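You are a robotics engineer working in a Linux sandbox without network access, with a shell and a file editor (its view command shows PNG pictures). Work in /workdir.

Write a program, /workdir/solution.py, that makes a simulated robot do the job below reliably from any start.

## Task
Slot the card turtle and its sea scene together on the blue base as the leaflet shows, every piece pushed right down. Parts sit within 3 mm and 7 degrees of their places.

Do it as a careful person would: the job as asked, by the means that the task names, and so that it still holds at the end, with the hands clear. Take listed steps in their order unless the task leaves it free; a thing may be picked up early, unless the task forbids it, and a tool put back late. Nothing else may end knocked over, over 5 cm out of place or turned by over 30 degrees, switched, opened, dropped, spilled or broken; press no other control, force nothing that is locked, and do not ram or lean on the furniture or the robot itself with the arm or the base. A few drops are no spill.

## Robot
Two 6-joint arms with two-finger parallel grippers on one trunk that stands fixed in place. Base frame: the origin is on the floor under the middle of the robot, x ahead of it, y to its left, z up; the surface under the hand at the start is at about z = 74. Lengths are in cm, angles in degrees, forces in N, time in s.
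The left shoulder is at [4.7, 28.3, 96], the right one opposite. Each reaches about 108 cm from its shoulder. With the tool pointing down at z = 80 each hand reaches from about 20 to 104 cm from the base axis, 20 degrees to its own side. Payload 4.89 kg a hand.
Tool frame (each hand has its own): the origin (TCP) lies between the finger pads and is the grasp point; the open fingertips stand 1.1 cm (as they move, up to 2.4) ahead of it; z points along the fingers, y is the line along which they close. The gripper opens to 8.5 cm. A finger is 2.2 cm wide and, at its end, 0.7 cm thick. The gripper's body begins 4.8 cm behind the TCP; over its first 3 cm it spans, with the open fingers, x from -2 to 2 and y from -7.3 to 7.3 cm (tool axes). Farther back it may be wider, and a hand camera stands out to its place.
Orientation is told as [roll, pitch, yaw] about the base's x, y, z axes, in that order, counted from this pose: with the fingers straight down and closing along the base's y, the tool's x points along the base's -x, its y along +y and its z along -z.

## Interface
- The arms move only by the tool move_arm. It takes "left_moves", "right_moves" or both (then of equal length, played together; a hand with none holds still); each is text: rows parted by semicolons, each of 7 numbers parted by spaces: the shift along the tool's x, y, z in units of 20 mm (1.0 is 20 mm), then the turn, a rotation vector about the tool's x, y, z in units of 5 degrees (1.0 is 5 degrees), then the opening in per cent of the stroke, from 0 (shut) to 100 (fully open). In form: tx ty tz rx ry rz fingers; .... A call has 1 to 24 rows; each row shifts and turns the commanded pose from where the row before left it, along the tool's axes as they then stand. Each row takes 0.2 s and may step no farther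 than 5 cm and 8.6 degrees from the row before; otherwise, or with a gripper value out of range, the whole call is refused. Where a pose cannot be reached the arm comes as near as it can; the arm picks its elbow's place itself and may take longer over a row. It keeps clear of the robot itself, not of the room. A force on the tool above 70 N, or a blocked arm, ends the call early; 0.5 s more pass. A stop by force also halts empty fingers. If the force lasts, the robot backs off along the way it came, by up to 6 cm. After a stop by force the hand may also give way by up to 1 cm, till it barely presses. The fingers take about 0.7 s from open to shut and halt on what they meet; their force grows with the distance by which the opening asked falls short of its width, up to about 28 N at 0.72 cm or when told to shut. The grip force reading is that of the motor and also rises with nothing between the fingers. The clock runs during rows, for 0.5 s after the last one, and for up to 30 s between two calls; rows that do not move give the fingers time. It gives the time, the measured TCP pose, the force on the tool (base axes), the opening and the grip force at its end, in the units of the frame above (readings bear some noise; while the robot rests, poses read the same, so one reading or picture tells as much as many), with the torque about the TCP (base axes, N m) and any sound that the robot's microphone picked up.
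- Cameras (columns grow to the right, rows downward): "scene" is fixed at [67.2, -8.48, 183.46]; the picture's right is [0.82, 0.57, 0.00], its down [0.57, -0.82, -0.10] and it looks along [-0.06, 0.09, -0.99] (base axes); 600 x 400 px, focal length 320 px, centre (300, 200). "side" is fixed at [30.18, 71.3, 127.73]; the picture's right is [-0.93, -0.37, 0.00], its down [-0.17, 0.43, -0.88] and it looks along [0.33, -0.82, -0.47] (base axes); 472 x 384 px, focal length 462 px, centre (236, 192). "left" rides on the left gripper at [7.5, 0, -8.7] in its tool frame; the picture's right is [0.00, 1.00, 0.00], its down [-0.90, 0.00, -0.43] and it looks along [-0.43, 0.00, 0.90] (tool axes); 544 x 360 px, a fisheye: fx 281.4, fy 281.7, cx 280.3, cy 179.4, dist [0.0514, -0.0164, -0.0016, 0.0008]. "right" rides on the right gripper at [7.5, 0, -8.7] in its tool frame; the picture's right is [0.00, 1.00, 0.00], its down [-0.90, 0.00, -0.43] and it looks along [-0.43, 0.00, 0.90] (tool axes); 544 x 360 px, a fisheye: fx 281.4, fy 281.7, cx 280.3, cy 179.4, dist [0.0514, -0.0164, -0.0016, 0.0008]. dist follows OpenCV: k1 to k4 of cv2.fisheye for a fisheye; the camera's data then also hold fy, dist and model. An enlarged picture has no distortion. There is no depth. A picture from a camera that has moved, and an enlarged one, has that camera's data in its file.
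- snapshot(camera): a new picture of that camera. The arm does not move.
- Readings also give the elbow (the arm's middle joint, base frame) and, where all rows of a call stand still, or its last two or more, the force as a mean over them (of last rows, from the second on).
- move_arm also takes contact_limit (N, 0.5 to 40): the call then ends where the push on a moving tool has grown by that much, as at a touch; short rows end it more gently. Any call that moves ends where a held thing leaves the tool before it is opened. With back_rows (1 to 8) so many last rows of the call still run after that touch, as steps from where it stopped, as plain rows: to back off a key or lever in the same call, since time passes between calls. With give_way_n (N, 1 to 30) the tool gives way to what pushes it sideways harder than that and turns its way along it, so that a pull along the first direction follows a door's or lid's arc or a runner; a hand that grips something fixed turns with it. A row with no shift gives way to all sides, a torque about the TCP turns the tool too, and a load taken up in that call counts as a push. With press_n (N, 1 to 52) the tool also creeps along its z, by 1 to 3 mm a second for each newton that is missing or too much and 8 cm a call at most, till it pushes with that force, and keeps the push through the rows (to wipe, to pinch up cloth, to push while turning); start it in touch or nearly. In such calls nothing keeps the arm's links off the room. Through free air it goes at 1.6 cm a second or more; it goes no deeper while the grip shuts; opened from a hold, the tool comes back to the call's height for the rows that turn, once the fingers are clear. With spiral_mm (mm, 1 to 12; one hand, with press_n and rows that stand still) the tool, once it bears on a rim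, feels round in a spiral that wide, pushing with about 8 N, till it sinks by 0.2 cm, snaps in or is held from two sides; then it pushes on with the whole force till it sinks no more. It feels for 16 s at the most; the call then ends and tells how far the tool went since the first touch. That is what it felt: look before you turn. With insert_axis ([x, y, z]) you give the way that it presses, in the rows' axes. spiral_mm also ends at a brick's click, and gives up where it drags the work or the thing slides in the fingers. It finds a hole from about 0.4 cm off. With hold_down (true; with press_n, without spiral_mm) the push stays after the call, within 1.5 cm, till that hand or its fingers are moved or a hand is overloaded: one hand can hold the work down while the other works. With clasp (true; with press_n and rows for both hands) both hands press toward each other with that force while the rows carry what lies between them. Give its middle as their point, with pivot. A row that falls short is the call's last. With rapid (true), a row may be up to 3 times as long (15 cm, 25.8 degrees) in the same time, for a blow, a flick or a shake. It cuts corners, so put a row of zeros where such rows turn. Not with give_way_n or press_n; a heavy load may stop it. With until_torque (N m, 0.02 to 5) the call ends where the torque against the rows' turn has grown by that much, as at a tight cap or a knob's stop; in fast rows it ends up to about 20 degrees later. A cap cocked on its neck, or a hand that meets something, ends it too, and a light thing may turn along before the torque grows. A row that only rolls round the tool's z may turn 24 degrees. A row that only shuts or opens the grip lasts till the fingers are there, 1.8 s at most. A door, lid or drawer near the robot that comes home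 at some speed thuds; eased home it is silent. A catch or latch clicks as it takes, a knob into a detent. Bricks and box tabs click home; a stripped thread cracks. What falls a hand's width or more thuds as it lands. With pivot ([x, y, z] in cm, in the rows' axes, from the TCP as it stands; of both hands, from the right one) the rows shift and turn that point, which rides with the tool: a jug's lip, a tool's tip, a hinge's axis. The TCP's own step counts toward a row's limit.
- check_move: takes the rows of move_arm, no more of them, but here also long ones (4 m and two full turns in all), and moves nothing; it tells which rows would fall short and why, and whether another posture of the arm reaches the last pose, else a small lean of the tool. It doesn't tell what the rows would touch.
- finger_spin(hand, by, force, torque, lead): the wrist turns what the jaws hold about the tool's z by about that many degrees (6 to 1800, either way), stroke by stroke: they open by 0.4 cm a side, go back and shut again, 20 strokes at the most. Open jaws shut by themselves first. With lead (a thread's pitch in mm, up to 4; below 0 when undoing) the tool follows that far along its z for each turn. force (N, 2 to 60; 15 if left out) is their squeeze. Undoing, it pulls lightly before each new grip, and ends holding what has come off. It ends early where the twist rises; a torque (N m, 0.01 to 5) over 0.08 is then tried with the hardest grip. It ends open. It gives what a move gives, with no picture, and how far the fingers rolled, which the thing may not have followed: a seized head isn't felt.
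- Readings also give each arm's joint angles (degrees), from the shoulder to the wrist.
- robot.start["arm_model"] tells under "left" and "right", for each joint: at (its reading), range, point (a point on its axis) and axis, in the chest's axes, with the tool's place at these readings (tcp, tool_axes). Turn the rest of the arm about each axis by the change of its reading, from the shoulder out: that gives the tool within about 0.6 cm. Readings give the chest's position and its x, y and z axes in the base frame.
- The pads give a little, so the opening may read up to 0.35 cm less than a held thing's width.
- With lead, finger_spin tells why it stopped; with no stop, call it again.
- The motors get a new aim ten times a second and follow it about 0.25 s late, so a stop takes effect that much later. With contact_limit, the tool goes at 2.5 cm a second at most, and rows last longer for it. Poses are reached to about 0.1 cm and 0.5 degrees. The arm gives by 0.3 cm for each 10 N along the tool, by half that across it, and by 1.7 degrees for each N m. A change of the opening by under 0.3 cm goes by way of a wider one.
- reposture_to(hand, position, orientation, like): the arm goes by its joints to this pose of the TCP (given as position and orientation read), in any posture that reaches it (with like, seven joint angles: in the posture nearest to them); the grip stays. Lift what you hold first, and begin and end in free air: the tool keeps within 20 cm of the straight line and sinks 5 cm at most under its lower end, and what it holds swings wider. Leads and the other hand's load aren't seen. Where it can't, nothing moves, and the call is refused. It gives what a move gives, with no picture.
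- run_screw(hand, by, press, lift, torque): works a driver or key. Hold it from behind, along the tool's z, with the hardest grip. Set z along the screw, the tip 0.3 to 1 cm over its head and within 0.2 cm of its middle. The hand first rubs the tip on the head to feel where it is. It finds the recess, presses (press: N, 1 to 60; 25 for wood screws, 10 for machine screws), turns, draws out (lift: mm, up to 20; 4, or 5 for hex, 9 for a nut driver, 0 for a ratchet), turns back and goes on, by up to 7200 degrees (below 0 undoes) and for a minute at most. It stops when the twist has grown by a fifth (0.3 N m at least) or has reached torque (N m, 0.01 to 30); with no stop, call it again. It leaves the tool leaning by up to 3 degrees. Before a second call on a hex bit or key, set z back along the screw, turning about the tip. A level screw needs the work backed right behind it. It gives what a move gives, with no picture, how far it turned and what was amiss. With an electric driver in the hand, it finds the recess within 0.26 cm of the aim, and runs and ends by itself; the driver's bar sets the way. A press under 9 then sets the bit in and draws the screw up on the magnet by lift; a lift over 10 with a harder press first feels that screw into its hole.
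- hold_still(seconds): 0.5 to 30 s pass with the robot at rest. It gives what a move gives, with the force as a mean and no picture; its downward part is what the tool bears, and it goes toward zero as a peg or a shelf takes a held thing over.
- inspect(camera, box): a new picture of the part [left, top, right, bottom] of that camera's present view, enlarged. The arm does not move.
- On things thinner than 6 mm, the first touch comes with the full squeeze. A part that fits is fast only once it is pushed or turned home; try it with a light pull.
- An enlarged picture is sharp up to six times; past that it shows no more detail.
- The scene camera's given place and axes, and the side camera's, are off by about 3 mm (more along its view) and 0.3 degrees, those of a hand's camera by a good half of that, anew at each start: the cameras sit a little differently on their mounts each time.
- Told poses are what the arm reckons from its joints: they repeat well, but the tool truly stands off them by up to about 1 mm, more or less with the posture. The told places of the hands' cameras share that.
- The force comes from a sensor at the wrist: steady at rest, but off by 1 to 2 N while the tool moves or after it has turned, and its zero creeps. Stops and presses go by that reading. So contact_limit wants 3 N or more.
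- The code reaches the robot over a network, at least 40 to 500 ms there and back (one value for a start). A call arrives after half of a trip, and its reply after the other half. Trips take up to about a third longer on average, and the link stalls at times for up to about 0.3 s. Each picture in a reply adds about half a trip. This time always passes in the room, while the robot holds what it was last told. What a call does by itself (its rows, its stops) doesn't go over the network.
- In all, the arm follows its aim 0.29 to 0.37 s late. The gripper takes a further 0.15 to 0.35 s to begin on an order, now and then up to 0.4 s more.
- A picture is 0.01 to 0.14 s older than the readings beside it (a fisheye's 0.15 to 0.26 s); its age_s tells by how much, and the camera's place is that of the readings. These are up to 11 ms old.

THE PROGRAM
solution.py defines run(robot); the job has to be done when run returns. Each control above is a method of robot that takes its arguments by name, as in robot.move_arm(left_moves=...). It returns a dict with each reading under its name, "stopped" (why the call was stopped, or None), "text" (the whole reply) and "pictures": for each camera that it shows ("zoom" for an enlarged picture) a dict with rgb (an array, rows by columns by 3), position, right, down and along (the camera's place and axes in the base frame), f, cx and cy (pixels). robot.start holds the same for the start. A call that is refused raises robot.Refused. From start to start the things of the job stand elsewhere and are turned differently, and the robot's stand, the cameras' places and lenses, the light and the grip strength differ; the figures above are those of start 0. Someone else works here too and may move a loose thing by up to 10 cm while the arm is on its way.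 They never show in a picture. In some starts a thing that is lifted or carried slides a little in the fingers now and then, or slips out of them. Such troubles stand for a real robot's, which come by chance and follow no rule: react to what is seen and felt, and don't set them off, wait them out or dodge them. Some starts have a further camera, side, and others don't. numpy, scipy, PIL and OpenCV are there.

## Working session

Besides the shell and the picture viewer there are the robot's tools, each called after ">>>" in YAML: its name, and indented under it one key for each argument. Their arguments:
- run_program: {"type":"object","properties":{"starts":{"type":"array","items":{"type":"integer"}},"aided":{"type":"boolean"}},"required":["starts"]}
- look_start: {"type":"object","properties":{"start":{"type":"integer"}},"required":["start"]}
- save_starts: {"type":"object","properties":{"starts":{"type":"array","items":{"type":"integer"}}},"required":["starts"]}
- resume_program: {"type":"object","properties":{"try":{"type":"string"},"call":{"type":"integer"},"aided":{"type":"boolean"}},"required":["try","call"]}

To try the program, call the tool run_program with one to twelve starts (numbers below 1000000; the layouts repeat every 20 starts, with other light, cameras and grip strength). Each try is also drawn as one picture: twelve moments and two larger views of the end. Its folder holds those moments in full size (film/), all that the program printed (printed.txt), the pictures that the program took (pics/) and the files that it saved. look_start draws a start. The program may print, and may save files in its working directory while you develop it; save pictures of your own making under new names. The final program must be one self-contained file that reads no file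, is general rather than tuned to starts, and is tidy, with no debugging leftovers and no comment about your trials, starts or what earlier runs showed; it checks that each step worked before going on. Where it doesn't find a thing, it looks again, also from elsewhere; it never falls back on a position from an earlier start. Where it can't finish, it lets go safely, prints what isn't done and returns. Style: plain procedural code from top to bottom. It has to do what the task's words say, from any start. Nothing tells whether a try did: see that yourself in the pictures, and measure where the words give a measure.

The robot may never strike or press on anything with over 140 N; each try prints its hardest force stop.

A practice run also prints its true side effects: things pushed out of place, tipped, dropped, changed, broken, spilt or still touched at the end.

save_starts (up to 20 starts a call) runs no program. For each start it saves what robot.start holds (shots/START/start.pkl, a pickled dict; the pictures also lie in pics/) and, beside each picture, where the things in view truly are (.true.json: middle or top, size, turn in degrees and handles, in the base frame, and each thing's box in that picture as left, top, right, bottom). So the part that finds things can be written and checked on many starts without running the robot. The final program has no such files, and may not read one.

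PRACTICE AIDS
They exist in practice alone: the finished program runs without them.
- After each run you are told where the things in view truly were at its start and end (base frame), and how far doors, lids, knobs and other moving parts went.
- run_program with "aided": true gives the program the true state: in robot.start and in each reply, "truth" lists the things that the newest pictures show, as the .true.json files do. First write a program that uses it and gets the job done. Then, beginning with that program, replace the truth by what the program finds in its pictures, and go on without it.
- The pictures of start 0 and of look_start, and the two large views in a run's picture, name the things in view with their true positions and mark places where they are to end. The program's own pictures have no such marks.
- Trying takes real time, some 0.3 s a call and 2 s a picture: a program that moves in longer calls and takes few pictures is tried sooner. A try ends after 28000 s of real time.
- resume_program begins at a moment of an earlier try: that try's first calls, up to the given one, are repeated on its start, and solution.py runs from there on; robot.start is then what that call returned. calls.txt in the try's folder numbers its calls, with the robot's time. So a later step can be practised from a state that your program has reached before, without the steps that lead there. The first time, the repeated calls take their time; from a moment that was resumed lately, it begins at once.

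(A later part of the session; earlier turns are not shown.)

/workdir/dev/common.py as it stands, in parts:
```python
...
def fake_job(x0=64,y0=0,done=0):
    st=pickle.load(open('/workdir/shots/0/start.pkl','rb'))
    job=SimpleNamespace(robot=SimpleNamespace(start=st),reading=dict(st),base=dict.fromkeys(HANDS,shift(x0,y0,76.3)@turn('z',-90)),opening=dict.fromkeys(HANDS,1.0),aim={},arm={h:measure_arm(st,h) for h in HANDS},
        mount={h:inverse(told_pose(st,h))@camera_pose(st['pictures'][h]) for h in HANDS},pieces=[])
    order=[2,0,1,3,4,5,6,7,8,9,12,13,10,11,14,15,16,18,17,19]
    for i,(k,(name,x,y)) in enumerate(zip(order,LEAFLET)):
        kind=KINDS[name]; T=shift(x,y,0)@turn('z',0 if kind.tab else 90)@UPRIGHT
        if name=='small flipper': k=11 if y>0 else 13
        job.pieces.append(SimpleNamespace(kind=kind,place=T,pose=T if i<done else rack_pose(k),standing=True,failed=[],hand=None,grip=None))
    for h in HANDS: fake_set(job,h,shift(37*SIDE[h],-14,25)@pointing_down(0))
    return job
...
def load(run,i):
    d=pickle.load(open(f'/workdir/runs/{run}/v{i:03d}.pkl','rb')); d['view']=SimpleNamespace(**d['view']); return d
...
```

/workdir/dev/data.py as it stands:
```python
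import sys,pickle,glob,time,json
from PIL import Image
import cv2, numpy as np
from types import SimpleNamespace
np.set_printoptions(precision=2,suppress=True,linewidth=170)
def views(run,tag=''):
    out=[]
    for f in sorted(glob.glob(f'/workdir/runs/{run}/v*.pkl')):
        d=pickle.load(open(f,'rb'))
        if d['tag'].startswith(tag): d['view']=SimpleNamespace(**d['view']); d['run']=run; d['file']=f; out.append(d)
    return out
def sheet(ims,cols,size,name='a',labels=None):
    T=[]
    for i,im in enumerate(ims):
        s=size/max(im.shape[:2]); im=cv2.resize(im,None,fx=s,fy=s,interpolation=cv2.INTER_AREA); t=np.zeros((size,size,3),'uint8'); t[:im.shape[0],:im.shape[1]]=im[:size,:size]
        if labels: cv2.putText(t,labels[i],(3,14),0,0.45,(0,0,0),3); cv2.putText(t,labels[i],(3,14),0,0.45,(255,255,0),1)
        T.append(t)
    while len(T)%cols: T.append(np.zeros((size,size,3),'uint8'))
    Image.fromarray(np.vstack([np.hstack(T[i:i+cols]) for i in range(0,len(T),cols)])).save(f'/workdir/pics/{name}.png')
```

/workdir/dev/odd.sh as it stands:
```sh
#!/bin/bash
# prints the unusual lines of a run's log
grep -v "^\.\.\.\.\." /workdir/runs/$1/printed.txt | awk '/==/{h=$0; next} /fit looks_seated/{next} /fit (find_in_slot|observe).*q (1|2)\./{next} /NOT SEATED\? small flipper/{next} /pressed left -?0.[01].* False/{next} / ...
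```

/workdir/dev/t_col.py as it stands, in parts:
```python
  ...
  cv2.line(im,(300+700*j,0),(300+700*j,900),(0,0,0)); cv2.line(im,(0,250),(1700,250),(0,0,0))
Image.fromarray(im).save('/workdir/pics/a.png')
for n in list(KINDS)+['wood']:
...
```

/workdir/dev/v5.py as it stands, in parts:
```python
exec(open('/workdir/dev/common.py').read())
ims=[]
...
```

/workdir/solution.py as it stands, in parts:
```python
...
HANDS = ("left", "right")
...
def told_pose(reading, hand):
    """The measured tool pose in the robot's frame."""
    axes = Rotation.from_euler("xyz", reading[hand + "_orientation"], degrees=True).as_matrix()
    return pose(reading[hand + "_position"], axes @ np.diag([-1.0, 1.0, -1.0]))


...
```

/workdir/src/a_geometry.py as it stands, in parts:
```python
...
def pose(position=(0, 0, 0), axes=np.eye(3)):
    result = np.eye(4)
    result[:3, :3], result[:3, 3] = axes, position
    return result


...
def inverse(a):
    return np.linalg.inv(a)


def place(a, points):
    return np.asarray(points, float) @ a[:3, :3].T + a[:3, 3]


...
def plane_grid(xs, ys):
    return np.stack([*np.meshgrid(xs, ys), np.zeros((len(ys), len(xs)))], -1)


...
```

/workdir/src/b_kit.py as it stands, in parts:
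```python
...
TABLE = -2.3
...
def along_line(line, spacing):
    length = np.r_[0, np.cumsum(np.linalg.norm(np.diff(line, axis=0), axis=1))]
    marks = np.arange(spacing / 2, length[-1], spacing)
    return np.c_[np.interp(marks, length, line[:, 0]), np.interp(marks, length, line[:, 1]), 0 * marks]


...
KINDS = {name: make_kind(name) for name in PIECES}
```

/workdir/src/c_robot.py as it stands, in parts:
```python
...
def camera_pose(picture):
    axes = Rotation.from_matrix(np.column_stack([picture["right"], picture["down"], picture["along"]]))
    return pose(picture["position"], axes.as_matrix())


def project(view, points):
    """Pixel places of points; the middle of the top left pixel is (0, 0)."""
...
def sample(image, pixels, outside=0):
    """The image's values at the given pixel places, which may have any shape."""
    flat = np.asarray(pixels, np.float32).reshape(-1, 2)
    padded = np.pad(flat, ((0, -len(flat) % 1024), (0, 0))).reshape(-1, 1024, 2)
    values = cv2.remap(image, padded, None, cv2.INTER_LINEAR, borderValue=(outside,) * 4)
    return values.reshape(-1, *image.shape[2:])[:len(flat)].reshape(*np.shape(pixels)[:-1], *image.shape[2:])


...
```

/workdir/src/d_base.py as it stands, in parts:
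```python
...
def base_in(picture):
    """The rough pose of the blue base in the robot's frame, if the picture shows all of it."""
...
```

```bash
cd /workdir && dev/odd.sh 016_start28 170 | head -90; head -c 1500 runs/016_start28/calls.txt
```

```text
 292 == medium arch [2.7 0. ] v33 real 632
 339 NOT SEATED? medium arch
 342 NOT SEATED? medium arch
 358 search [2.7 0. 1. ] v39 q 0.87 s 0.20 mid [2.78 0.09 3.19] u[0 1. 0.] n[ 1. 0. -0.] [[2.7 , 0.09, 3.27]), 0)]
 384 search [2.78 0.09 3.19] v43 q 1.55 s 0.34 mid [2.81 0.09 3.19] u[-0.01 1. 0 ] n[1. 0.01 0. ] [[2.7 , 0.09, 3.27]), 0)]
 384 == small arch [-5.4 0. ] v44 real 812
small arch: it is not in the left hand
 431 search [-31.52 -11.67 1. ] v47 q 0.95 s 0.22 mid [-32.3 -11.6 1.58] u[ 1. 0 -0.] n[0 -1. -0.01] [[-32.41, -11.67, 1.78]), 0)]
 459 search [-32.3 -11.6 1.58] v51 q 1.28 s 0.25 mid [-32.26 -11.63 1.7 ] u[1. 0. 0.] n[ 0. -1. -0.] [[-32.41, -11.67, 1.78]), 0)]
 480 DROP [-16.54 -5.52 12.68]
small arch: dropped on purpose
 505 search [-24.41 -8.56 1. ] v54 q 0.98 s 0.80 mid [-13.25 -6.21 0.11] u[ 0.58 0.81 0 ] n[ 0. 0. -1.] [[-13.41, -6.29, 0.18]), 90)]
 532 search [-13.25 -6.21 0.11] v58 q 1.88 s 1.64 mid [-13.31 -6.18 0.13] u[-0.58 -0.81 0 ] n[ 0. 0 1.] [[-13.41, -6.29, 0.18]), 90)]
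 532 plan left cost 4.58 width 5.2 depth 0.15 lean 0 tip [-2.25 2.37 -0.4 ] ax [ 0. 0. -1.] open 6.6
 553 took [0 0.01 0.04 -0.11 -0.21 0.16] 5.2 [-0.5, -0.7, 2.5]
 555 meet [-29.26 5.39 9.11] lean 45 taker tip [ 1.5 3.01 0 ] [ 0. -1. -0.]
 576 handed over
 615 == small arch [5.4 0. ] v61 real 1293
 636 DROP [22.28 -6.47 11.98]
small arch: dropped on purpose
 664 search [27.13 -9.1 1. ] v64 q 1.00 s 0.51 mid [23.39 -9.38 1.37] u[0.91 0.42 0.02] n[ 0.23 -0.46 -0.86] [[23.19, -9.43, 1.47]), 61)]
 690 search [23.39 -9.38 1.37] v68 q 1.90 s 1.27 mid [23.38 -9.38 1.37] u[0.91 0.42 0. ] n[ 0.2 -0.43 -0.88] [[23.19, -9.43, 1.47]), 61)]
 690 plan right cost 3.51 width 0.3 depth 1.90 lean 26 tip [ 2.5 3.41 0 ] ax [ 0. -1. -0.] open 3.8
small arch: the right hand missed it
 704 off ['build', 'back_off'] right [ 27.36 -12.01 8.45] [ 0. 0.34 0.43 -1.5 0.01 0.47]
 721 search [23.38 -9.38 1. ] v71 q 0.99 s 0.54 mid [23.3 -9.23 1.28] u[0.91 0.42 0.02] n[ 0.21 -0.43 -0.88] [[23.09, -9.23, 1.37]), 64)]
 748 search [23.3 -9.23 1.28] v75 q 1.90 s 1.32 mid [23.26 -9.19 1.28] u[0.91 0.42 0. ] n[ 0.18 -0.39 -0.9 ] [[23.09, -9.23, 1.37]), 64)]
 748 plan right cost 4.41 width 0.3 depth 1.40 lean 28 tip [ 2. 4.11 0 ] ax [ 0. -1. -0.] open 3.8
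small arch: the right hand missed it
 782 search [23.26 -9.19 1. ] v78 q 0.89 s 0.71 mid [22.74 -8.8 0.04] u[ 0.98 0.22 0 ] n[0 0. -1.] [[22.59, -8.83, 0.17]), 90)]
 808 search [22.74 -8.8 0.04] v82 q 1.98 s 1.64 mid [22.72 -8.79 0.09] u[-0.98 -0.21 0. ] n[ 0. 0 1.] [[22.59, -8.83, 0.17]), 90)]
 808 plan None
 808 drag
 841 search [29.72 -8.79 1. ] v85 q 1.04 s 0.88 mid [26.16 -8.39 0.03] u[-0.98 -0.2 0 ] n[ 0. 0 1.] [[25.99, -8.43, 0.17]), 90)]
 870 search [26.16 -8.39 0.03] v89 q 2.04 s 1.72 mid [26.15 -8.36 0.09] u[0.98 0.2 0. ] n[ 0. 0. -1.] [[25.99, -8.43, 0.17]), 90)]
 870 plan right cost 4.54 width 5.2 depth 0.15 lean 0 tip [2.25 2.37 0.4 ] ax [0. 0. 1.] open 6.6
 886 took [-0.06 0.02 -0.1 -0.01 -0.12 0.17] 5.15 [0.2, 0.0, 1.9]
 888 meet [24.2 -1.9 6.24] lean 45 taker tip [-1.5 3.01 0 ] [ 0. -1. -0.]
 907 handed over
 977 == tail [9.6 0. ] v95 real 2019
 999 DROP [14.84 -4.59 10.26]
tail: dropped on purpose
1028 search [19.11 -8.17 1. ] v98 q 1.24 s 0.49 mid [15.93 -4.61 0.32] u[ 0.76 -0.06 -0.65] n[0 -1. 0.09] [[15.9 , -4.62, 0.57]), 39)]
1054 search [15.93 -4.61 0.32] v102 q 1.85 s 0.49 mid [15.94 -4.6 0.35] u[ 0.78 -0.02 -0.62] n[0 -1. 0.03] [[15.9 , -4.62, 0.57]), 39)]
1054 plan right cost 2.14 width 0.3 depth 1.40 lean 41 tip [-0.5 1.31 0 ] ax [ 0. -1. -0.] open 2.9
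1075 took [-0.03 -0.03 -0.03 -0.14 0.04 0.25] 0.29 [-0.8, 0.8, 0.8]
1177 == large flipper [-4.6 -7.3] v112 real 2476
1200 meet [-21.09 -5.03 13.82] lean 53 taker tip [-2.35 -0.92 0 ] [-0.97 0.26 0 ]
1218 handed over
1223 meet [25.72 -6.02 10.78] lean 52 taker tip [ 0. 1.01 0 ] [ 0. -1. -0.]
1241 handed over
1294 == sign [ 0. 10.1] v118 real 2720
1314 DROP [32.98 10.18 13.13]
sign: dropped on purpose
1344 search [32.98 10.88 1. ] v121 q 1.45 s 0.54 mid [32.99 11.56 5.02] u[ 1. 0. -0.] n[ 0. -1. 0.] []
1373 search [32.99 11.56 5.02] v125 q 1.86 s 0.48 mid [32.98 11.54 5.05] u[1. 0. 0.] n[ 0. -1. 0.] []
1536 == fish [ 10.6 -10.1] v140 real 3259
All pieces are in place.
real 3349.5667049884796
1 1.7 s move_arm
2 3.8 s move_arm
3 3.9 s snapshot
4 7.3 s move_arm
5 7.3 s inspect
6 11.3 s move_arm
7 11.4 s inspect
8 13.9 s move_arm
9 13.9 s inspect
10 17.1 s move_arm
11 17.1 s inspect
12 20.7 s move_arm
13 20.8 s inspect
14 25.1 s move_arm
15 25.2 s inspect
16 27.6 s move_arm
17 28.9 s move_arm
18 32.5 s move_arm
19 32.5 s inspect
20 36.4 s move_arm
21 36.5 s inspect
22 38.9 s move_arm
23 39.0 s inspect
24 42.1 s move_arm
25 42.2 s inspect
26 45.7 s move_arm
27 45.8 s inspect
28 50.1 s move_arm
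29 50.1 s inspect
30 52.6 s move_arm
31 53.9 s move_arm
32 55.4 s move_arm
33 56.7 s move_arm
34 56.7 s inspect
35 58.1 s move_arm
36 59.5 s move_arm
37 59.5 s inspect
38 60.9 s move_arm
39 62.2 s move_arm
40 62.3 s inspect
41 63.7 s move_arm
42 65.0 s move_arm
43 65.1 s inspect
44 66.5 s move_arm
45 67.8 s move_arm
46 67.9 s inspect
47 69.3 s move_arm
48 70.6 s move_arm
49 70.7 s inspect
50 102.4 s move_arm
51 103.8 s move_arm
52 103.8 s inspect
53 106.0 s move_arm
54 107.3 s move_arm
55 110.7 s move_arm
56 112.0 s move_arm
57 114.9 s move_arm
58 116.6 s move_arm
59 118.7 s move_arm
60 119.7 s move_arm
61 122.9 s move_arm
62 125.1 s move_arm
63 125.2 s inspect
64 127.8 s move_arm
65 129.8 s move_arm
66 130.7 s move_arm
67 132.2 s move_arm
68 133.7 s move_arm
69 133.8 s inspect
70 137.3 s move_arm
71 138.6 s move_arm
72 138.7 s inspect
73 139.9 s move_arm
74 141.2 s move_arm
75 145.4 s move_arm
76 147.6 s move_arm
77 150.3 s move_arm
78 152.0 s move_arm
79 154.1 s move_arm
80 15
```

```bash
cd /workdir && awk '$2>=285 && $2<=315' runs/016_start23/calls.txt; ls runs/016_start23 | head; ls runs/016_start23/pics | head -5; dev/odd.sh 016_start20 170 | grep -v search | head -80
```

```text
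151 289.0 s move_arm
152 290.5 s move_arm
153 291.9 s move_arm
154 291.9 s inspect
155 299.2 s move_arm
156 300.5 s move_arm
157 302.4 s move_arm
158 304.4 s move_arm
159 306.4 s move_arm
160 308.0 s move_arm
161 311.3 s move_arm
162 312.6 s move_arm
163 312.7 s inspect
calls.txt
film
film.png
pics
printed.txt
solution.py
v000.pkl
v001.pkl
v002.pkl
v003.pkl
000_left.json
000_left.png
000_right.json
000_right.png
000_scene.json
 160 == long rib [0. 0.] v21 real 330
 186 DROP [-33.31 11.18 14.72]
long rib: dropped on purpose
 257 plan left cost 0.12 width 0.3 depth 3.40 lean 0 tip [-0.5 3.51 0 ] ax [ 0. -1. -0.] open 2.0
 274 took [ 0.01 -0.02 -0.07 0.01 0.07 0.12] 0.3 [0.0, -0.1, -0.2]
 347 == large arch [0. 0.] v34 real 645
 372 DROP [-32.69 5.49 15.33]
large arch: dropped on purpose
 440 plan left cost 0.52 width 0.3 depth 2.90 lean 0 tip [-1.5 4.01 0 ] ax [ 0. -1. -0.] open 2.0
 454 took [-0.01 0.01 -0.02 -0.15 0.11 -0.03] 0.33 [0.3, 0.3, 0.0]
 550 == medium arch [2.7 0. ] v47 real 1009
 576 DROP [20.56 -4.27 12.4 ]
medium arch: dropped on purpose
 643 plan right cost 3.11 width 0.3 depth 2.40 lean 16 tip [ 4.5 3.31 0 ] ax [ 0. -1. -0.] open 3.8
medium arch: the right hand missed it
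 713 plan right cost 3.21 width 0.3 depth 2.40 lean 18 tip [-4.5 3.31 0 ] ax [ 0. -1. -0.] open 3.8
medium arch: the right hand missed it
 784 plan right cost 3.43 width 0.3 depth 2.40 lean 19 tip [-4.5 3.31 0 ] ax [ 0. -1. -0.] open 3.8
medium arch: the right hand missed it
 860 plan right cost 3.53 width 0.3 depth 1.90 lean 20 tip [ 4.5 3.81 0 ] ax [ 0. -1. -0.] open 3.8
medium arch: the right hand missed it
 936 plan right cost 3.66 width 0.3 depth 2.40 lean 19 tip [ 4.5 3.31 0 ] ax [ 0. -1. -0.] open 3.8
medium arch: the right hand missed it
1008 plan right cost 3.69 width 0.3 depth 1.90 lean 38 tip [-4.5 3.81 0 ] ax [ 0. -1. -0.] open 2.9
medium arch: the right hand missed it
1084 plan right cost 3.82 width 0.3 depth 1.90 lean 20 tip [ 4.5 3.81 0 ] ax [ 0. -1. -0.] open 3.8
medium arch: the right hand missed it
1154 plan right cost 4.01 width 0.3 depth 1.90 lean 19 tip [ 4.5 3.81 0 ] ax [ 0. -1. -0.] open 3.8
medium arch: the right hand missed it
1230 plan right cost 4.04 width 0.3 depth 2.40 lean 21 tip [-4.79 2.41 0 ] ax [ 0.26 -0.97 0 ] open 3.8
medium arch: the right hand missed it
1301 plan right cost 4.19 width 0.3 depth 2.40 lean 19 tip [-5. 2.91 0 ] ax [ 0. -1. -0.] open 3.8
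medium arch: the right hand missed it
1378 plan right cost 4.15 width 0.3 depth 2.40 lean 18 tip [ 5. 3.11 0 ] ax [ 0. -1. -0.] open 3.8
medium arch: the right hand missed it
1448 plan right cost 4.49 width 0.3 depth 2.40 lean 21 tip [ 5.15 1.82 0 ] ax [-0.26 -0.97 0 ] open 3.8
medium arch: the right hand missed it
1473 off ['build', 'back_off'] right [14.81 -3.4 8.36] [-0.13 0.41 0.63 -2.39 0.99 -1.63]
1524 plan right cost 3.40 width 0.3 depth 1.90 lean 13 tip [ 4.5 3.81 0 ] ax [ 0. -1. -0.] open 3.8
medium arch: the right hand missed it
1550 FAILED medium arch
1550 == small arch [-5.4 0. ] v139 real 2656
1594 pressed left 0.96 False [ 0.02 -0.07 -0.94 -0.48 0.73 0.11]
1594 fit observe small arch [ 0.46 -0.19 0 0 0. 5.81] q 0.96 s 0.16 v141
1665 == medium arch [2.7 0. ] v146 real 2882
1718 plan right cost 3.84 width 0.3 depth 1.40 lean 31 tip [-3.5 4.71 0 ] ax [ 0. -1. -0.] open 2.9
medium arch: the right hand missed it
1788 plan right cost 3.81 width 0.3 depth 1.90 lean 13 tip [ 4.5 3.81 0 ] ax [ 0. -1. -0.] open 3.8
medium arch: the right hand missed it
1860 plan right cost 3.51 width 0.3 depth 1.90 lean 13 tip [-5. 3.41 0 ] ax [ 0. -1. -0.] open 3.8
medium arch: the right hand missed it
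1930 plan right cost 4.28 width 0.3 depth 2.40 lean 19 tip [-5.15 1.82 0 ] ax [ 0.26 -0.97 0 ] open 3.8
medium arch: the right hand missed it
1950 off ['build', 'back_off'] right [15.14 -4.34 8.66] [-0.04 -0.34 0.7 2.02 -1.32 -1.14]
2003 plan right cost 3.40 width 0.3 depth 1.90 lean 9 tip [-4.5 3.81 0 ] ax [ 0. -1. -0.] open 3.8
medium arch: the right hand missed it
2079 plan right cost 3.51 width 0.3 depth 2.40 lean 11 tip [-4.5 3.31 0 ] ax [ 0. -1. -0.] open 3.8
medium arch: the right hand missed it
2153 plan right cost 4.04 width 0.3 depth 2.40 lean 15 tip [ 4.33 2.63 0 ] ax [-0.26 -0.97 0 ] open 3.8
medium arch: the right hand missed it
2229 plan right cost 3.37 width 0.3 depth 2.40 lean 9 tip [-5. 2.91 0 ] ax [ 0. -1. -0.] open 3.8
medium arch: the right hand missed it
2248 off ['build', 'back_off'] right [25.63 2. 9.94] [-0.01 -0.25 0.77 2. 0.5 0.6 ]
2301 plan right cost 2.52 width 0.3 depth 1.40 lean 18 tip [ 1.5 5.11 0 ] ax [ 0. -1. -0.] open 2.9
2318 took [-0.05 0.27 -0.51 -0.92 0.05 -0.06] 0.41 [-4.3, -2.0, 11.9]
2320 off ['build', 'pick_up'] right [22.07 1.49 9.82] [ 0.07 -0.24 0.52 0.9 -0.09 -0.03]
2775 == starfish [-10.8 -10.1] v242 real 4338
2800 DROP [-13.25 -7.62 6.02]
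starfish: dropped on purpose
2868 plan left cost 0.22 width 0.3 depth 3.40 lean 0 tip [ 0. 0.71 0 ] ax [ 0. -1. -0.] open 2.0
2881 took [ 0.03 -0.03 0.05 0.09 0. -0.07] 0.3 [0.0, -0.4, -0.7]
2905 == fish [ 10.6 -10.1] v252 real 4481
TIME CAP
```

```bash
cd /workdir && cat src/*.py > solution.py && cat >> solution.py <<'EOF'

def run(robot):
    np.set_printoptions(precision=2, suppress=True, linewidth=200)
    def show(r, tag):
        for h in HANDS:
            if r[h + '_position'][2] < 90: print(tag, h, r['t'], r[h + '_position'], r[h + '_orientation'], 'open', r[h + '_opening'], r[h + '_grip_force'], 'F', r[h + '_wrist_force'], r[h + '_moment'], r.get('stopped'))
    r = robot.start; show(r, 'start')
    h = min(HANDS, key=lambda h: r[h + '_position'][2])
    r = robot.move_arm(**{h + '_moves': ';'.join(['0 0 0 0 0 0 0'] * 3)}); show(r, 'shut')
    robot.inspect(camera=h, box=[190, 120, 370, 300])
    for i in range(8):
        T = told_pose(r, h); d = T[:3, :3].T @ (0, 0, 0.3) / 2
        r = robot.move_arm(**{h + '_moves': '%.4f %.4f %.4f 0 0 0 0;0 0 0 0 0 0 0' % tuple(d)}); show(r, 'lift')
    robot.inspect(camera=h, box=[190, 120, 370, 300])
EOF
```

```text
(no output)
```

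>>> resume_program:
  try: "016_start23"
  call: 157
  aided: true

```text
start 23: the program ran to its end; ended at 314 s after 11 calls; force stops 0; side effects: st spine0 is still touched; picture: runs/017_start23/film.png
truly, at the start (base frame, cm): long shell rib middle [80.6, 39.9, 79.2], turned -90.0 degrees; short shell rib middle [69.0, 39.7, 78.9], turned -90.0 degrees; short shell rib middle [69.0, -25.7, 78.9], turned -90.0 degrees; large shell arch middle [74.8, 39.7, 78.7], turned -90.0 degrees; medium shell arch middle [63.2, 40.3, 78.5], turned -90.0 degrees; medium shell arch middle [63.2, -25.3, 78.5], turned -90.0 degrees; small shell arch middle [57.4, 39.3, 78.0], turned -90.0 degrees; small shell arch middle [57.4, -24.9, 78.0], turned -90.0 degrees; turtle head middle [74.8, 28.7, 78.9], turned -90.0 degrees; turtle tail middle [57.4, -16.3, 77.4], turned -90.0 degrees; large flipper middle [63.2, 29.0, 77.6], turned -90.0 degrees; large flipper middle [74.8, -18.5, 77.6], turned -90.0 degrees; small flipper middle [57.4, 30.3, 77.2], turned -90.0 degrees; small flipper middle [63.2, -15.0, 77.2], turned -90.0 degrees; seaweed frond middle [80.6, 26.7, 80.7], turned -90.0 degrees; seaweed frond middle [80.6, -15.3, 80.7], turned -90.0 degrees
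truly, at the end (base frame, cm): long shell rib middle [65.4, 40.1, 80.4], turned -91.0 degrees; short shell rib middle [72.0, 7.0, 78.9], turned -90.0 degrees; short shell rib middle [69.0, -25.7, 78.9], turned -90.0 degrees; large shell arch middle [74.8, 39.7, 78.7], turned -90.0 degrees; medium shell arch middle [63.0, 40.3, 78.5], turned -90.0 degrees; medium shell arch middle [63.2, -25.3, 78.5], turned -90.0 degrees; small shell arch middle [57.4, 39.3, 78.0], turned -90.0 degrees; small shell arch middle [57.4, -24.9, 78.0], turned -90.0 degrees; turtle head middle [74.8, 28.7, 78.9], turned -90.0 degrees; turtle tail middle [57.4, -16.3, 77.4], turned -90.0 degrees; large flipper middle [63.2, 29.0, 77.6], turned -90.0 degrees; large flipper middle [74.8, -18.5, 77.6], turned -90.0 degrees; small flipper middle [57.4, 30.3, 77.2], turned -90.0 degrees; small flipper middle [63.2, -15.0, 77.2], turned -90.0 degrees; seaweed frond middle [80.6, 26.7, 80.7], turned -90.0 degrees; seaweed frond middle [80.6, -15.3, 80.7], turned -90.0 degrees
start left 302.4 [64.08, 33.38, 80.92] [18.8, 1.8, -91.3] open 3.8 0.0 F [0.0, 0.1, 0.3] [-0.02, 0.0, 0.0] None
shut left 304.4 [64.19, 33.37, 81.15] [19.5, 1.9, -91.4] open 0.84 27.5 F [2.4, 0.1, 4.2] [0.03, -0.24, -0.09] None
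lift left 305.6 [64.28, 33.41, 81.41] [19.5, 2.0, -91.5] open 0.76 27.9 F [4.0, 0.8, 1.5] [0.05, -0.39, -0.14] None
lift left 306.7 [64.22, 33.44, 81.66] [19.5, 1.9, -91.5] open 0.68 26.8 F [3.7, -0.4, 1.9] [0.09, -0.31, -0.13] None
lift left 307.9 [64.27, 33.44, 81.91] [19.4, 2.0, -91.5] open 0.64 26.8 F [2.8, 0.5, 1.5] [0.05, -0.31, -0.14] None
lift left 309.0 [64.19, 33.39, 82.21] [19.1, 2.0, -91.4] open 0.56 25.3 F [1.5, 0.5, 2.3] [0.03, -0.18, -0.12] None
lift left 310.1 [64.12, 33.36, 82.5] [19.2, 2.0, -91.5] open 0.48 24.5 F [1.6, 0.1, 2.2] [0.04, -0.23, -0.13] None
lift left 311.3 [64.11, 33.44, 82.8] [19.1, 1.9, -91.4] open 0.36 22.6 F [1.8, -0.9, 1.4] [0.1, -0.1, -0.08] None
lift left 312.5 [64.11, 33.43, 82.97] [18.8, 1.8, -91.3] open 0.32 22.9 F [0.2, 0.4, -0.4] [-0.06, -0.02, -0.05] None
lift left 313.6 [64.14, 33.44, 83.27] [18.8, 1.8, -91.3] open 0.32 23.2 F [-0.4, 0.7, -1.0] [-0.1, -0.09, -0.06] None
```

```bash
cd /workdir && dev/odd.sh 016_start21 200 | head -50
```

```text
 161 == long rib [0. 0.] v21 real 334
 190 DROP [-4.48 -0.01 14.74]
long rib: dropped on purpose
 225 search [-18.67 5.87 1. ] v24 q 0.68 s 0.10 mid [-3.88 0.1 3.86] u[ 1. -0.01 0.02] n[-0.01 -1. 0 ] [[-3.82, 0.03, 3.86]), 0)]
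 257 search [-3.88 0.1 3.86] v28 q 1.09 s 0.27 mid [-3.97 0.08 3.81] u[ 1. 0 0.] n[0 -1. -0.] [[-3.82, 0.03, 3.86]), 0)]
 257 plan left cost 0.48 width 0.3 depth 1.90 lean 0 tip [-0.5 5.01 0 ] ax [ 0. -1. -0.] open 2.0
 272 took [-0.04 -0.02 0.07 -0.1 0.15 0.27] 0.28 [0.7, -0.4, 0.6]
 295 == short rib [ 0. -3.] v31 real 551
 321 DROP [33.31 -1.03 8.52]
short rib: dropped on purpose
 357 search [33.02 -0.53 1. ] v34 q 0.77 s 0.26 mid [32.76 -0.9 3.44] u[ 1. 0. -0.01] n[ 0. -1. 0.] [[32.88, -0.98, 3.47]), 0)]
 390 search [32.76 -0.9 3.44] v38 q 1.04 s 0.25 mid [32.77 -0.95 3.47] u[1. 0. 0.01] n[ 0. -1. -0.01] [[32.88, -0.98, 3.47]), 0)]
 390 plan right cost 0.18 width 0.3 depth 2.90 lean 1 tip [ 0.5 3.21 0 ] ax [ 0. -1. -0.] open 2.0
 406 took [ 0. -0.04 -0.04 0.16 0.13 -0.05] 0.28 [-0.4, 0.3, 0.0]
 483 == medium arch [-2.7 0. ] v44 real 883
 508 DROP [-31.32 -5.35 10.38]
medium arch: dropped on purpose
 542 search [-32.3 -5.53 1. ] v47 q 1.27 s 0.44 mid [-29.98 -5. 3.17] u[-0.99 -0.16 0. ] n[-0.16 0.99 0. ] [[-29.82, -5.07, 3.15]), 0)]
 576 search [-29.98 -5. 3.17] v51 q 1.80 s 0.44 mid [-29.99 -5.02 3.2 ] u[0.99 0.16 0. ] n[ 0.16 -0.99 0. ] [[-29.82, -5.07, 3.15]), 0)]
 576 plan left cost 0.50 width 0.3 depth 2.90 lean 0 tip [-1.5 3.61 0 ] ax [ 0. -1. -0.] open 2.0
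 591 took [-0.04 -0.01 0. 0.11 0.09 -0.13] 0.32 [0.3, 0.7, 0.6]
 686 == small arch [-5.4 0. ] v57 real 1261
 712 stop ['build', 'insert', 'travel'] left stopped in row 1 (left hand): the held thing left the tool [-30.73 -11.5 10.43] 0.0
small arch: the left hand stopped in row 1 (left hand): the held thing left the tool; the commanded pose is now the measured one
 739 search [-31.49 -11.52 1. ] v60 q 0.69 s 0.52 mid [-32.03 -14.49 -0.72] u[ 1. -0.02 -0.03] n[-0.01 0.65 -0.76] [[-31.92, -14.58, -0.63]), 125)]
 771 search [-32.03 -14.49 -0.72] v64 q 1.97 s 1.53 mid [-32.1 -14.52 -0.64] u[ 1. -0.03 -0.02] n[ 0. 0.57 -0.82] [[-31.92, -14.58, -0.63]), 125)]
 771 plan None
 771 drag
 809 search [-34.1 -14.52 1. ] v67 q 0.71 s 0.52 mid [-32.85 -14.45 -0.74] u[-1. 0.03 -0.01] n[-0.02 -0.65 0.76] [[-32.72, -14.58, -0.63]), 126)]
 842 search [-32.85 -14.45 -0.74] v71 q 1.94 s 1.49 mid [-32.84 -14.49 -0.64] u[-1. 0.03 0.02] n[0 -0.58 0.81] [[-32.72, -14.58, -0.63]), 126)]
 842 plan None
 842 drag
 880 search [-34.84 -14.49 1. ] v74 q 0.72 s 0.54 mid [-33.52 -14.51 -0.74] u[-1. 0.03 0.01] n[-0.01 -0.63 0.77] [[-33.32, -14.58, -0.63]), 125)]
 913 search [-33.52 -14.51 -0.74] v78 q 1.87 s 1.43 mid [-33.52 -14.53 -0.67] u[-1. 0.03 0.02] n[0 -0.57 0.82] [[-33.32, -14.58, -0.63]), 125)]
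 913 plan None
 913 drag
 950 search [-35.52 -14.53 1. ] v81 q 0.72 s 0.54 mid [-34.01 -14.63 -0.78] u[-1. 0.02 0.01] n[0 -0.61 0.79] [[-33.82, -14.68, -0.73]), 124)]
 983 search [-34.01 -14.63 -0.78] v85 q 1.93 s 1.53 mid [-34. -14.65 -0.68] u[ 1. -0.02 -0.01] n[ 0. 0.56 -0.83] [[-33.82, -14.68, -0.73]), 124)]
 983 plan None
 983 drag
1020 search [-36. -14.65 1. ] v88 q 0.74 s 0.56 mid [-34.93 -14.61 -0.76] u[-1. 0.02 0. ] n[-0.01 -0.62 0.79] [[-34.72, -14.68, -0.73]), 124)]
1053 search [-34.93 -14.61 -0.76] v92 q 1.78 s 1.39 mid [-34.91 -14.62 -0.69] u[ 1. -0.02 -0.02] n[0 0.56 -0.83] [[-34.72, -14.68, -0.73]), 124)]
1053 plan None
1053 drag
1089 search [-32.91 -14.62 1. ] v95 q 0.69 s 0.54 mid [-33.8 -14.56 -0.78] u[-1. 0.01 -0.01] n[-0.01 -0.65 0.76] [[-33.62, -14.68, -0.63]), 125)]
1121 search [-33.8 -14.56 -0.78] v99 q 1.87 s 1.47 mid [-33.77 -14.56 -0.66] u[-1. 0.01 0. ] n[0 -0.57 0.82] [[-33.62, -14.68, -0.63]), 125)]
1121 plan None
1121 drag
1158 search [-35.77 -14.56 1. ] v102 q 0.72 s 0.53 mid [-34.61 -14.52 -0.75] u[-1. 0. -0.01] n[-0.01 -0.63 0.77] [[-34.42, -14.68, -0.63]), 125)]
1191 search [-34.61 -14.52 -0.75] v106 q 1.79 s 1.40 mid [-34.59 -14.56 -0.66] u[-1. 0. -0.] n[0 -0.57 0.82] [[-34.42, -14.68, -0.63]), 125)]
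```

>>> save_starts:
  starts: [20,21,23,28]

```text
shots/20: start.pkl, pics/000_scene.true.json, pics/000_right.true.json, pics/000_left.true.json, pics/000_side.true.json
shots/21: start.pkl, pics/000_scene.true.json, pics/000_right.true.json, pics/000_left.true.json, pics/000_side.true.json
shots/23: start.pkl, pics/000_scene.true.json, pics/000_right.true.json, pics/000_left.true.json, pics/000_side.true.json
shots/28: start.pkl, pics/000_scene.true.json, pics/000_right.true.json, pics/000_left.true.json, pics/000_side.true.json
```

```bash
cd /workdir && cat > dev/t_table.py <<'EOF'
exec(open('/workdir/dev/common.py').read())
ims=[]
for s in (0,3,6,9,12,15,18,21):
    try: st=pickle.load(open(f'/workdir/shots/{s}/start.pkl','rb'))
    except Exception as e: print(s,e); continue
    pic=st['pictures']['scene']; B=base_in(pic)
    if B is None:
        import json
        tr=json.load(open(f'/workdir/shots/{s}/pics/000_scene.true.json')); print(s,'nobase'); continue
    v=SimpleNamespace(pose=inverse(B)@camera_pose(pic),lens=pic)
    im=sample(pic['rgb'],project(v,plane_grid(np.arange(-75,75,0.25),np.arange(50,-35,-0.25))+(0,0,-2)))
    for y in (-13.7,-18.7): cv2.line(im,(0,int((50-y)*4)),(60,int((50-y)*4)),(255,0,0),1)
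    cv2.putText(im,str(s),(5,20),0,0.7,(255,0,0),2); ims.append(im)
ims+= [0*ims[0]]*(len(ims)%2)
cv2.imwrite('/workdir/pics/a.png',np.vstack([np.hstack(ims[i:i+2]) for i in range(0,len(ims),2)])[...,::-1])
EOF
python dev/t_table.py
```

```text
6 nobase
12 nobase
```

View /workdir/pics/a.png

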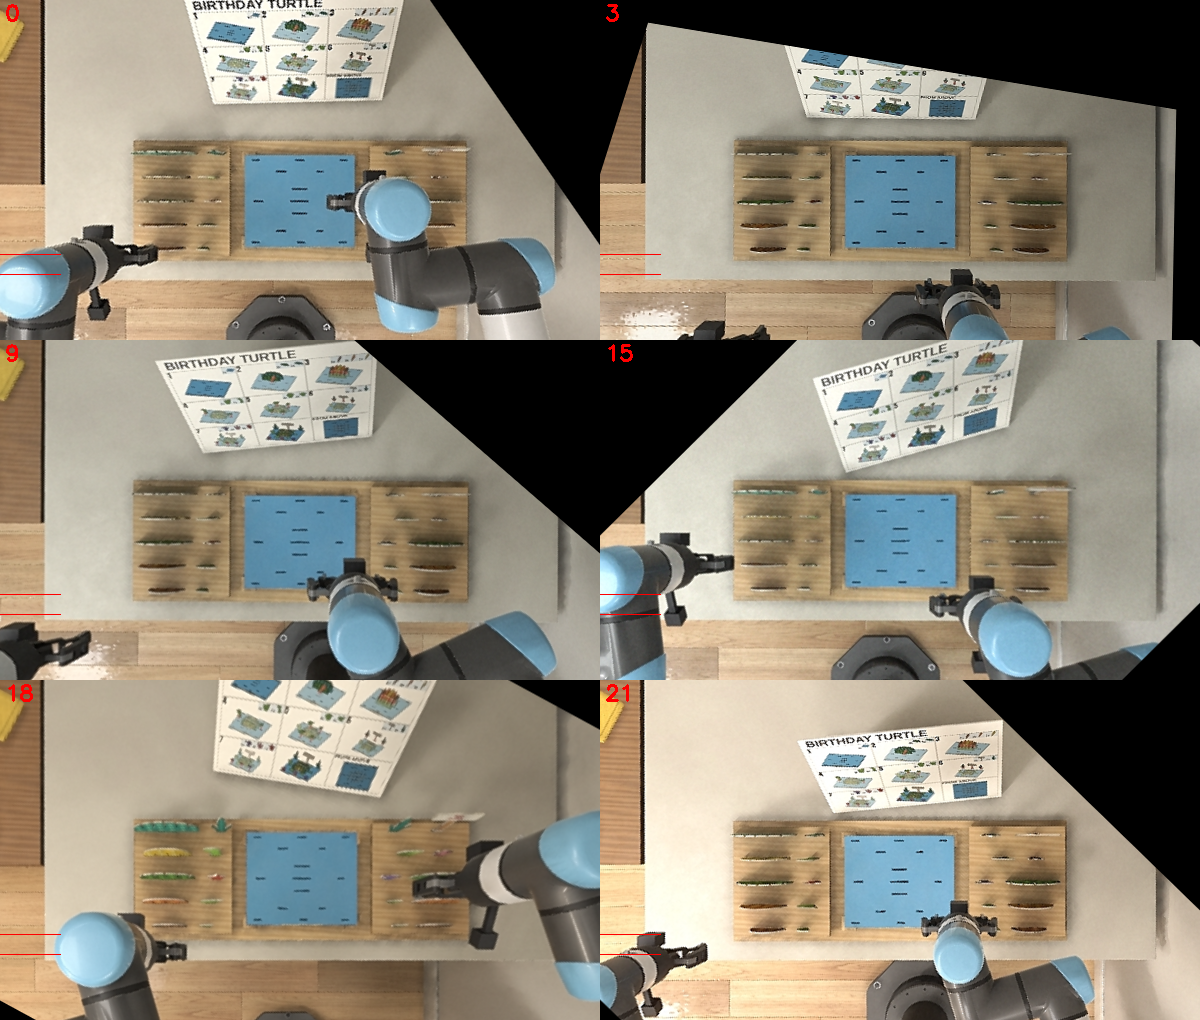

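```bash
cd /workdir && cat > dev/t_edge.py <<'EOF'
exec(open('/workdir/dev/common.py').read())
ims=[]
for i in (61,62,63,64,58,59):
    d=load('016_start21',i); v=d['view']; im=v.rgb.copy()
    for z,c in ((0,(255,0,0)),(TABLE,(0,0,255))):
        L=along_line(np.array([(-17.1,13.7),(-17.1,-13.7),(-41,-13.7),(-41,13.7)]),0.5)+(0,0,z)
        for p in project(v,L): cv2.circle(im,(int(p[0]),int(p[1])),1,c,-1)
    ims.append(cv2.resize(im,(500,500)))
cv2.imwrite('/workdir/pics/a.png',np.vstack([np.hstack(ims[i:i+3]) for i in (0,3)])[...,::-1])
EOF
python dev/t_edge.py
```

```text
(no output)
```

View /workdir/pics/a.png

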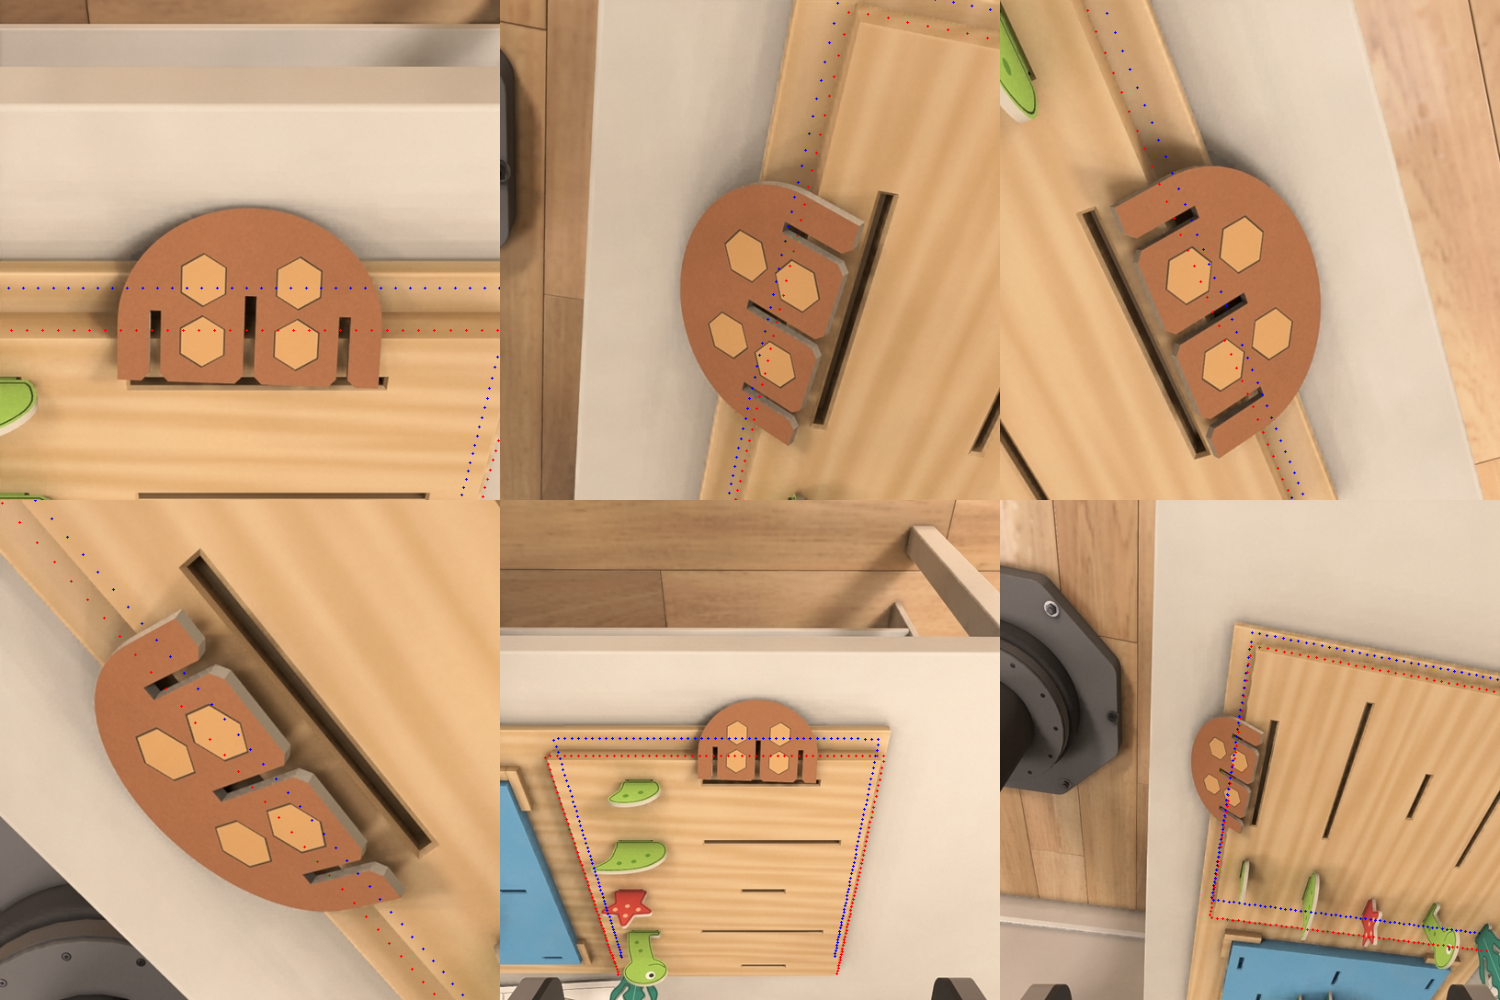

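```bash
cd /workdir && cat > dev/t_edge.py <<'EOF'
exec(open('/workdir/dev/common.py').read())
def rect(v,z,xr,yr,res=0.025):
    im=sample(v.rgb,project(v,plane_grid(np.arange(*xr,res),np.arange(yr[1],yr[0],-res))+(0,0,z)))
    for x in range(xr[0],xr[1]):
        for y in range(yr[0]+1,yr[1]+1):
            p=(int((x-xr[0])/res),int((yr[1]-y)/res)); cv2.circle(im,p,2,(255,0,0),-1)
            if x==xr[0]: cv2.putText(im,str(y),p,0,0.4,(0,0,255),1)
            if y==yr[0]+1: cv2.putText(im,str(x),p,0,0.4,(0,0,255),1)
    return im
rows=[]
for z in (0,-1.15,-2.3):
    rows.append(np.hstack([rect(load('016_start21',i)['view'],z,xr,(-21,-11)) for i,xr in ((58,(-44,-36)),(59,(-44,-36)),(60,(-44,-36)),(59,(-20,-10)))]))
cv2.imwrite('/workdir/pics/a.png',np.vstack(rows)[...,::-1])
EOF
python dev/t_edge.py
```

```text
(no output)
```

View /workdir/pics/a.png

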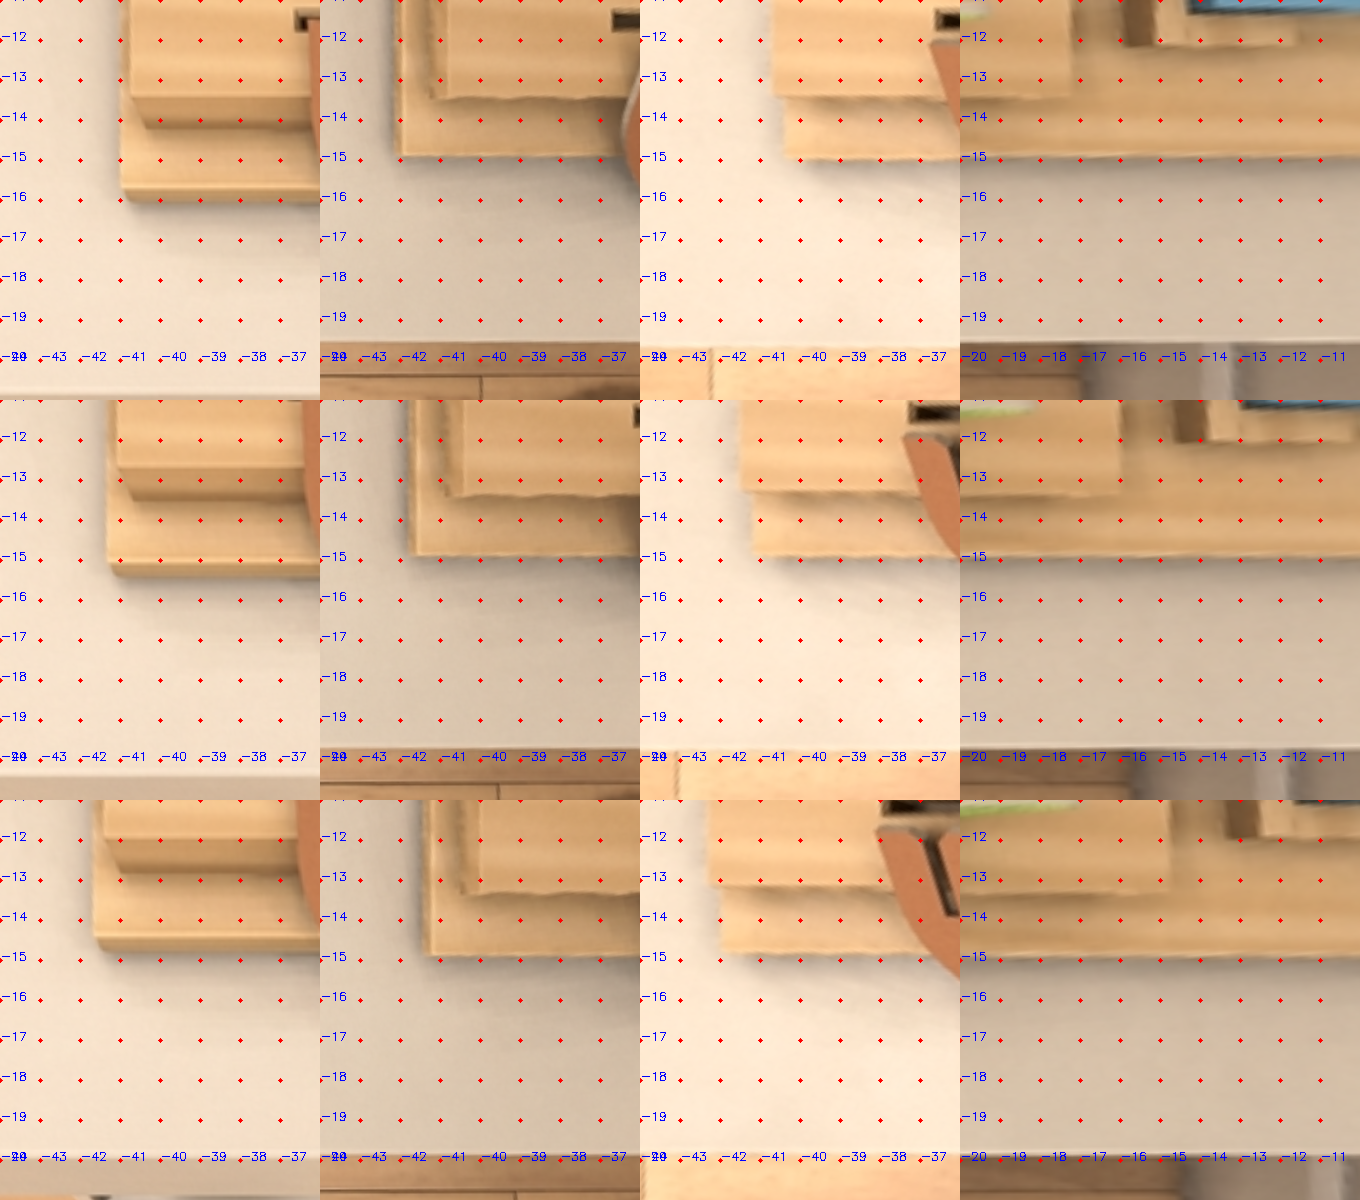

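```bash
cd /workdir && cat > dev/t_low.py <<'EOF'
exec(open('/workdir/dev/common.py').read())
seen=set()
for run in sorted(os.listdir('/workdir/runs')):
    if run[:3] not in ('012','013','014','015','016'): continue
    import re
    txt=open(f'/workdir/runs/{run}/printed.txt').read(); name=None
    for line in txt.split('\n'):
        m=re.search(r'== ([a-z ]+) \[',line)
        if m: name=m.group(1)
        m=re.search(r'search .* q (\S+) s (\S+) mid \[(.*?)\] at \[(.*?)\] u\[(.*?)\] n\[(.*?)\]',line)
        if m and float(m.group(1))>1.3 and name:
            at,u,n=(np.array(m.group(k).split(),float) for k in (4,5,6)); T=pose(at,np.c_[u,np.cross(n,u),n])
            p=place(T,KINDS[name].cloud); i=p[:,2].argmin(); key=(run,name,tuple(np.round(p[i]/2)))
            if p[i,2]<-0.3 and key not in seen and abs(n[1])<0.9995: seen.add(key); print(run,name,p[i].round(2),n)
EOF
python dev/t_low.py; cat dev/t_tray.py | head -20
```

```text
exec(open('/workdir/dev/common.py').read())
A=views('011_start7'); xs=np.arange(-48,48,0.07); ys=np.arange(22,-24,-0.07); rows=[]
S=[d for d in A if d['tag']=='survey']
for z in (0,):
  for pick in ((1,4),):
    g=plane_grid(xs,ys)+(0,0,z); im=np.zeros(g.shape,'uint8')
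    for i,m in zip(pick,(xs<0,xs>=0)): im[:,m]=sample(S[i]['view'].rgb,project(S[i]['view'],g[:,m])); print(S[i]['view'].pose[:3,3])
    for x in range(-45,46,5):
        for y in range(-20,21,5): cv2.circle(im,(int((x+48)/0.07),int((22-y)/0.07)),2,(255,0,0),-1)
    rows.append(im)
Image.fromarray(np.vstack(rows)).save('pics/a.png')Traceback (most recent call last):
  File "/workdir/dev/t_low.py", line 3, in <module>
    for run in sorted(os.listdir('/workdir/runs')):
                      ^^
NameError: name 'os' is not defined. Did you forget to import 'os'?
```

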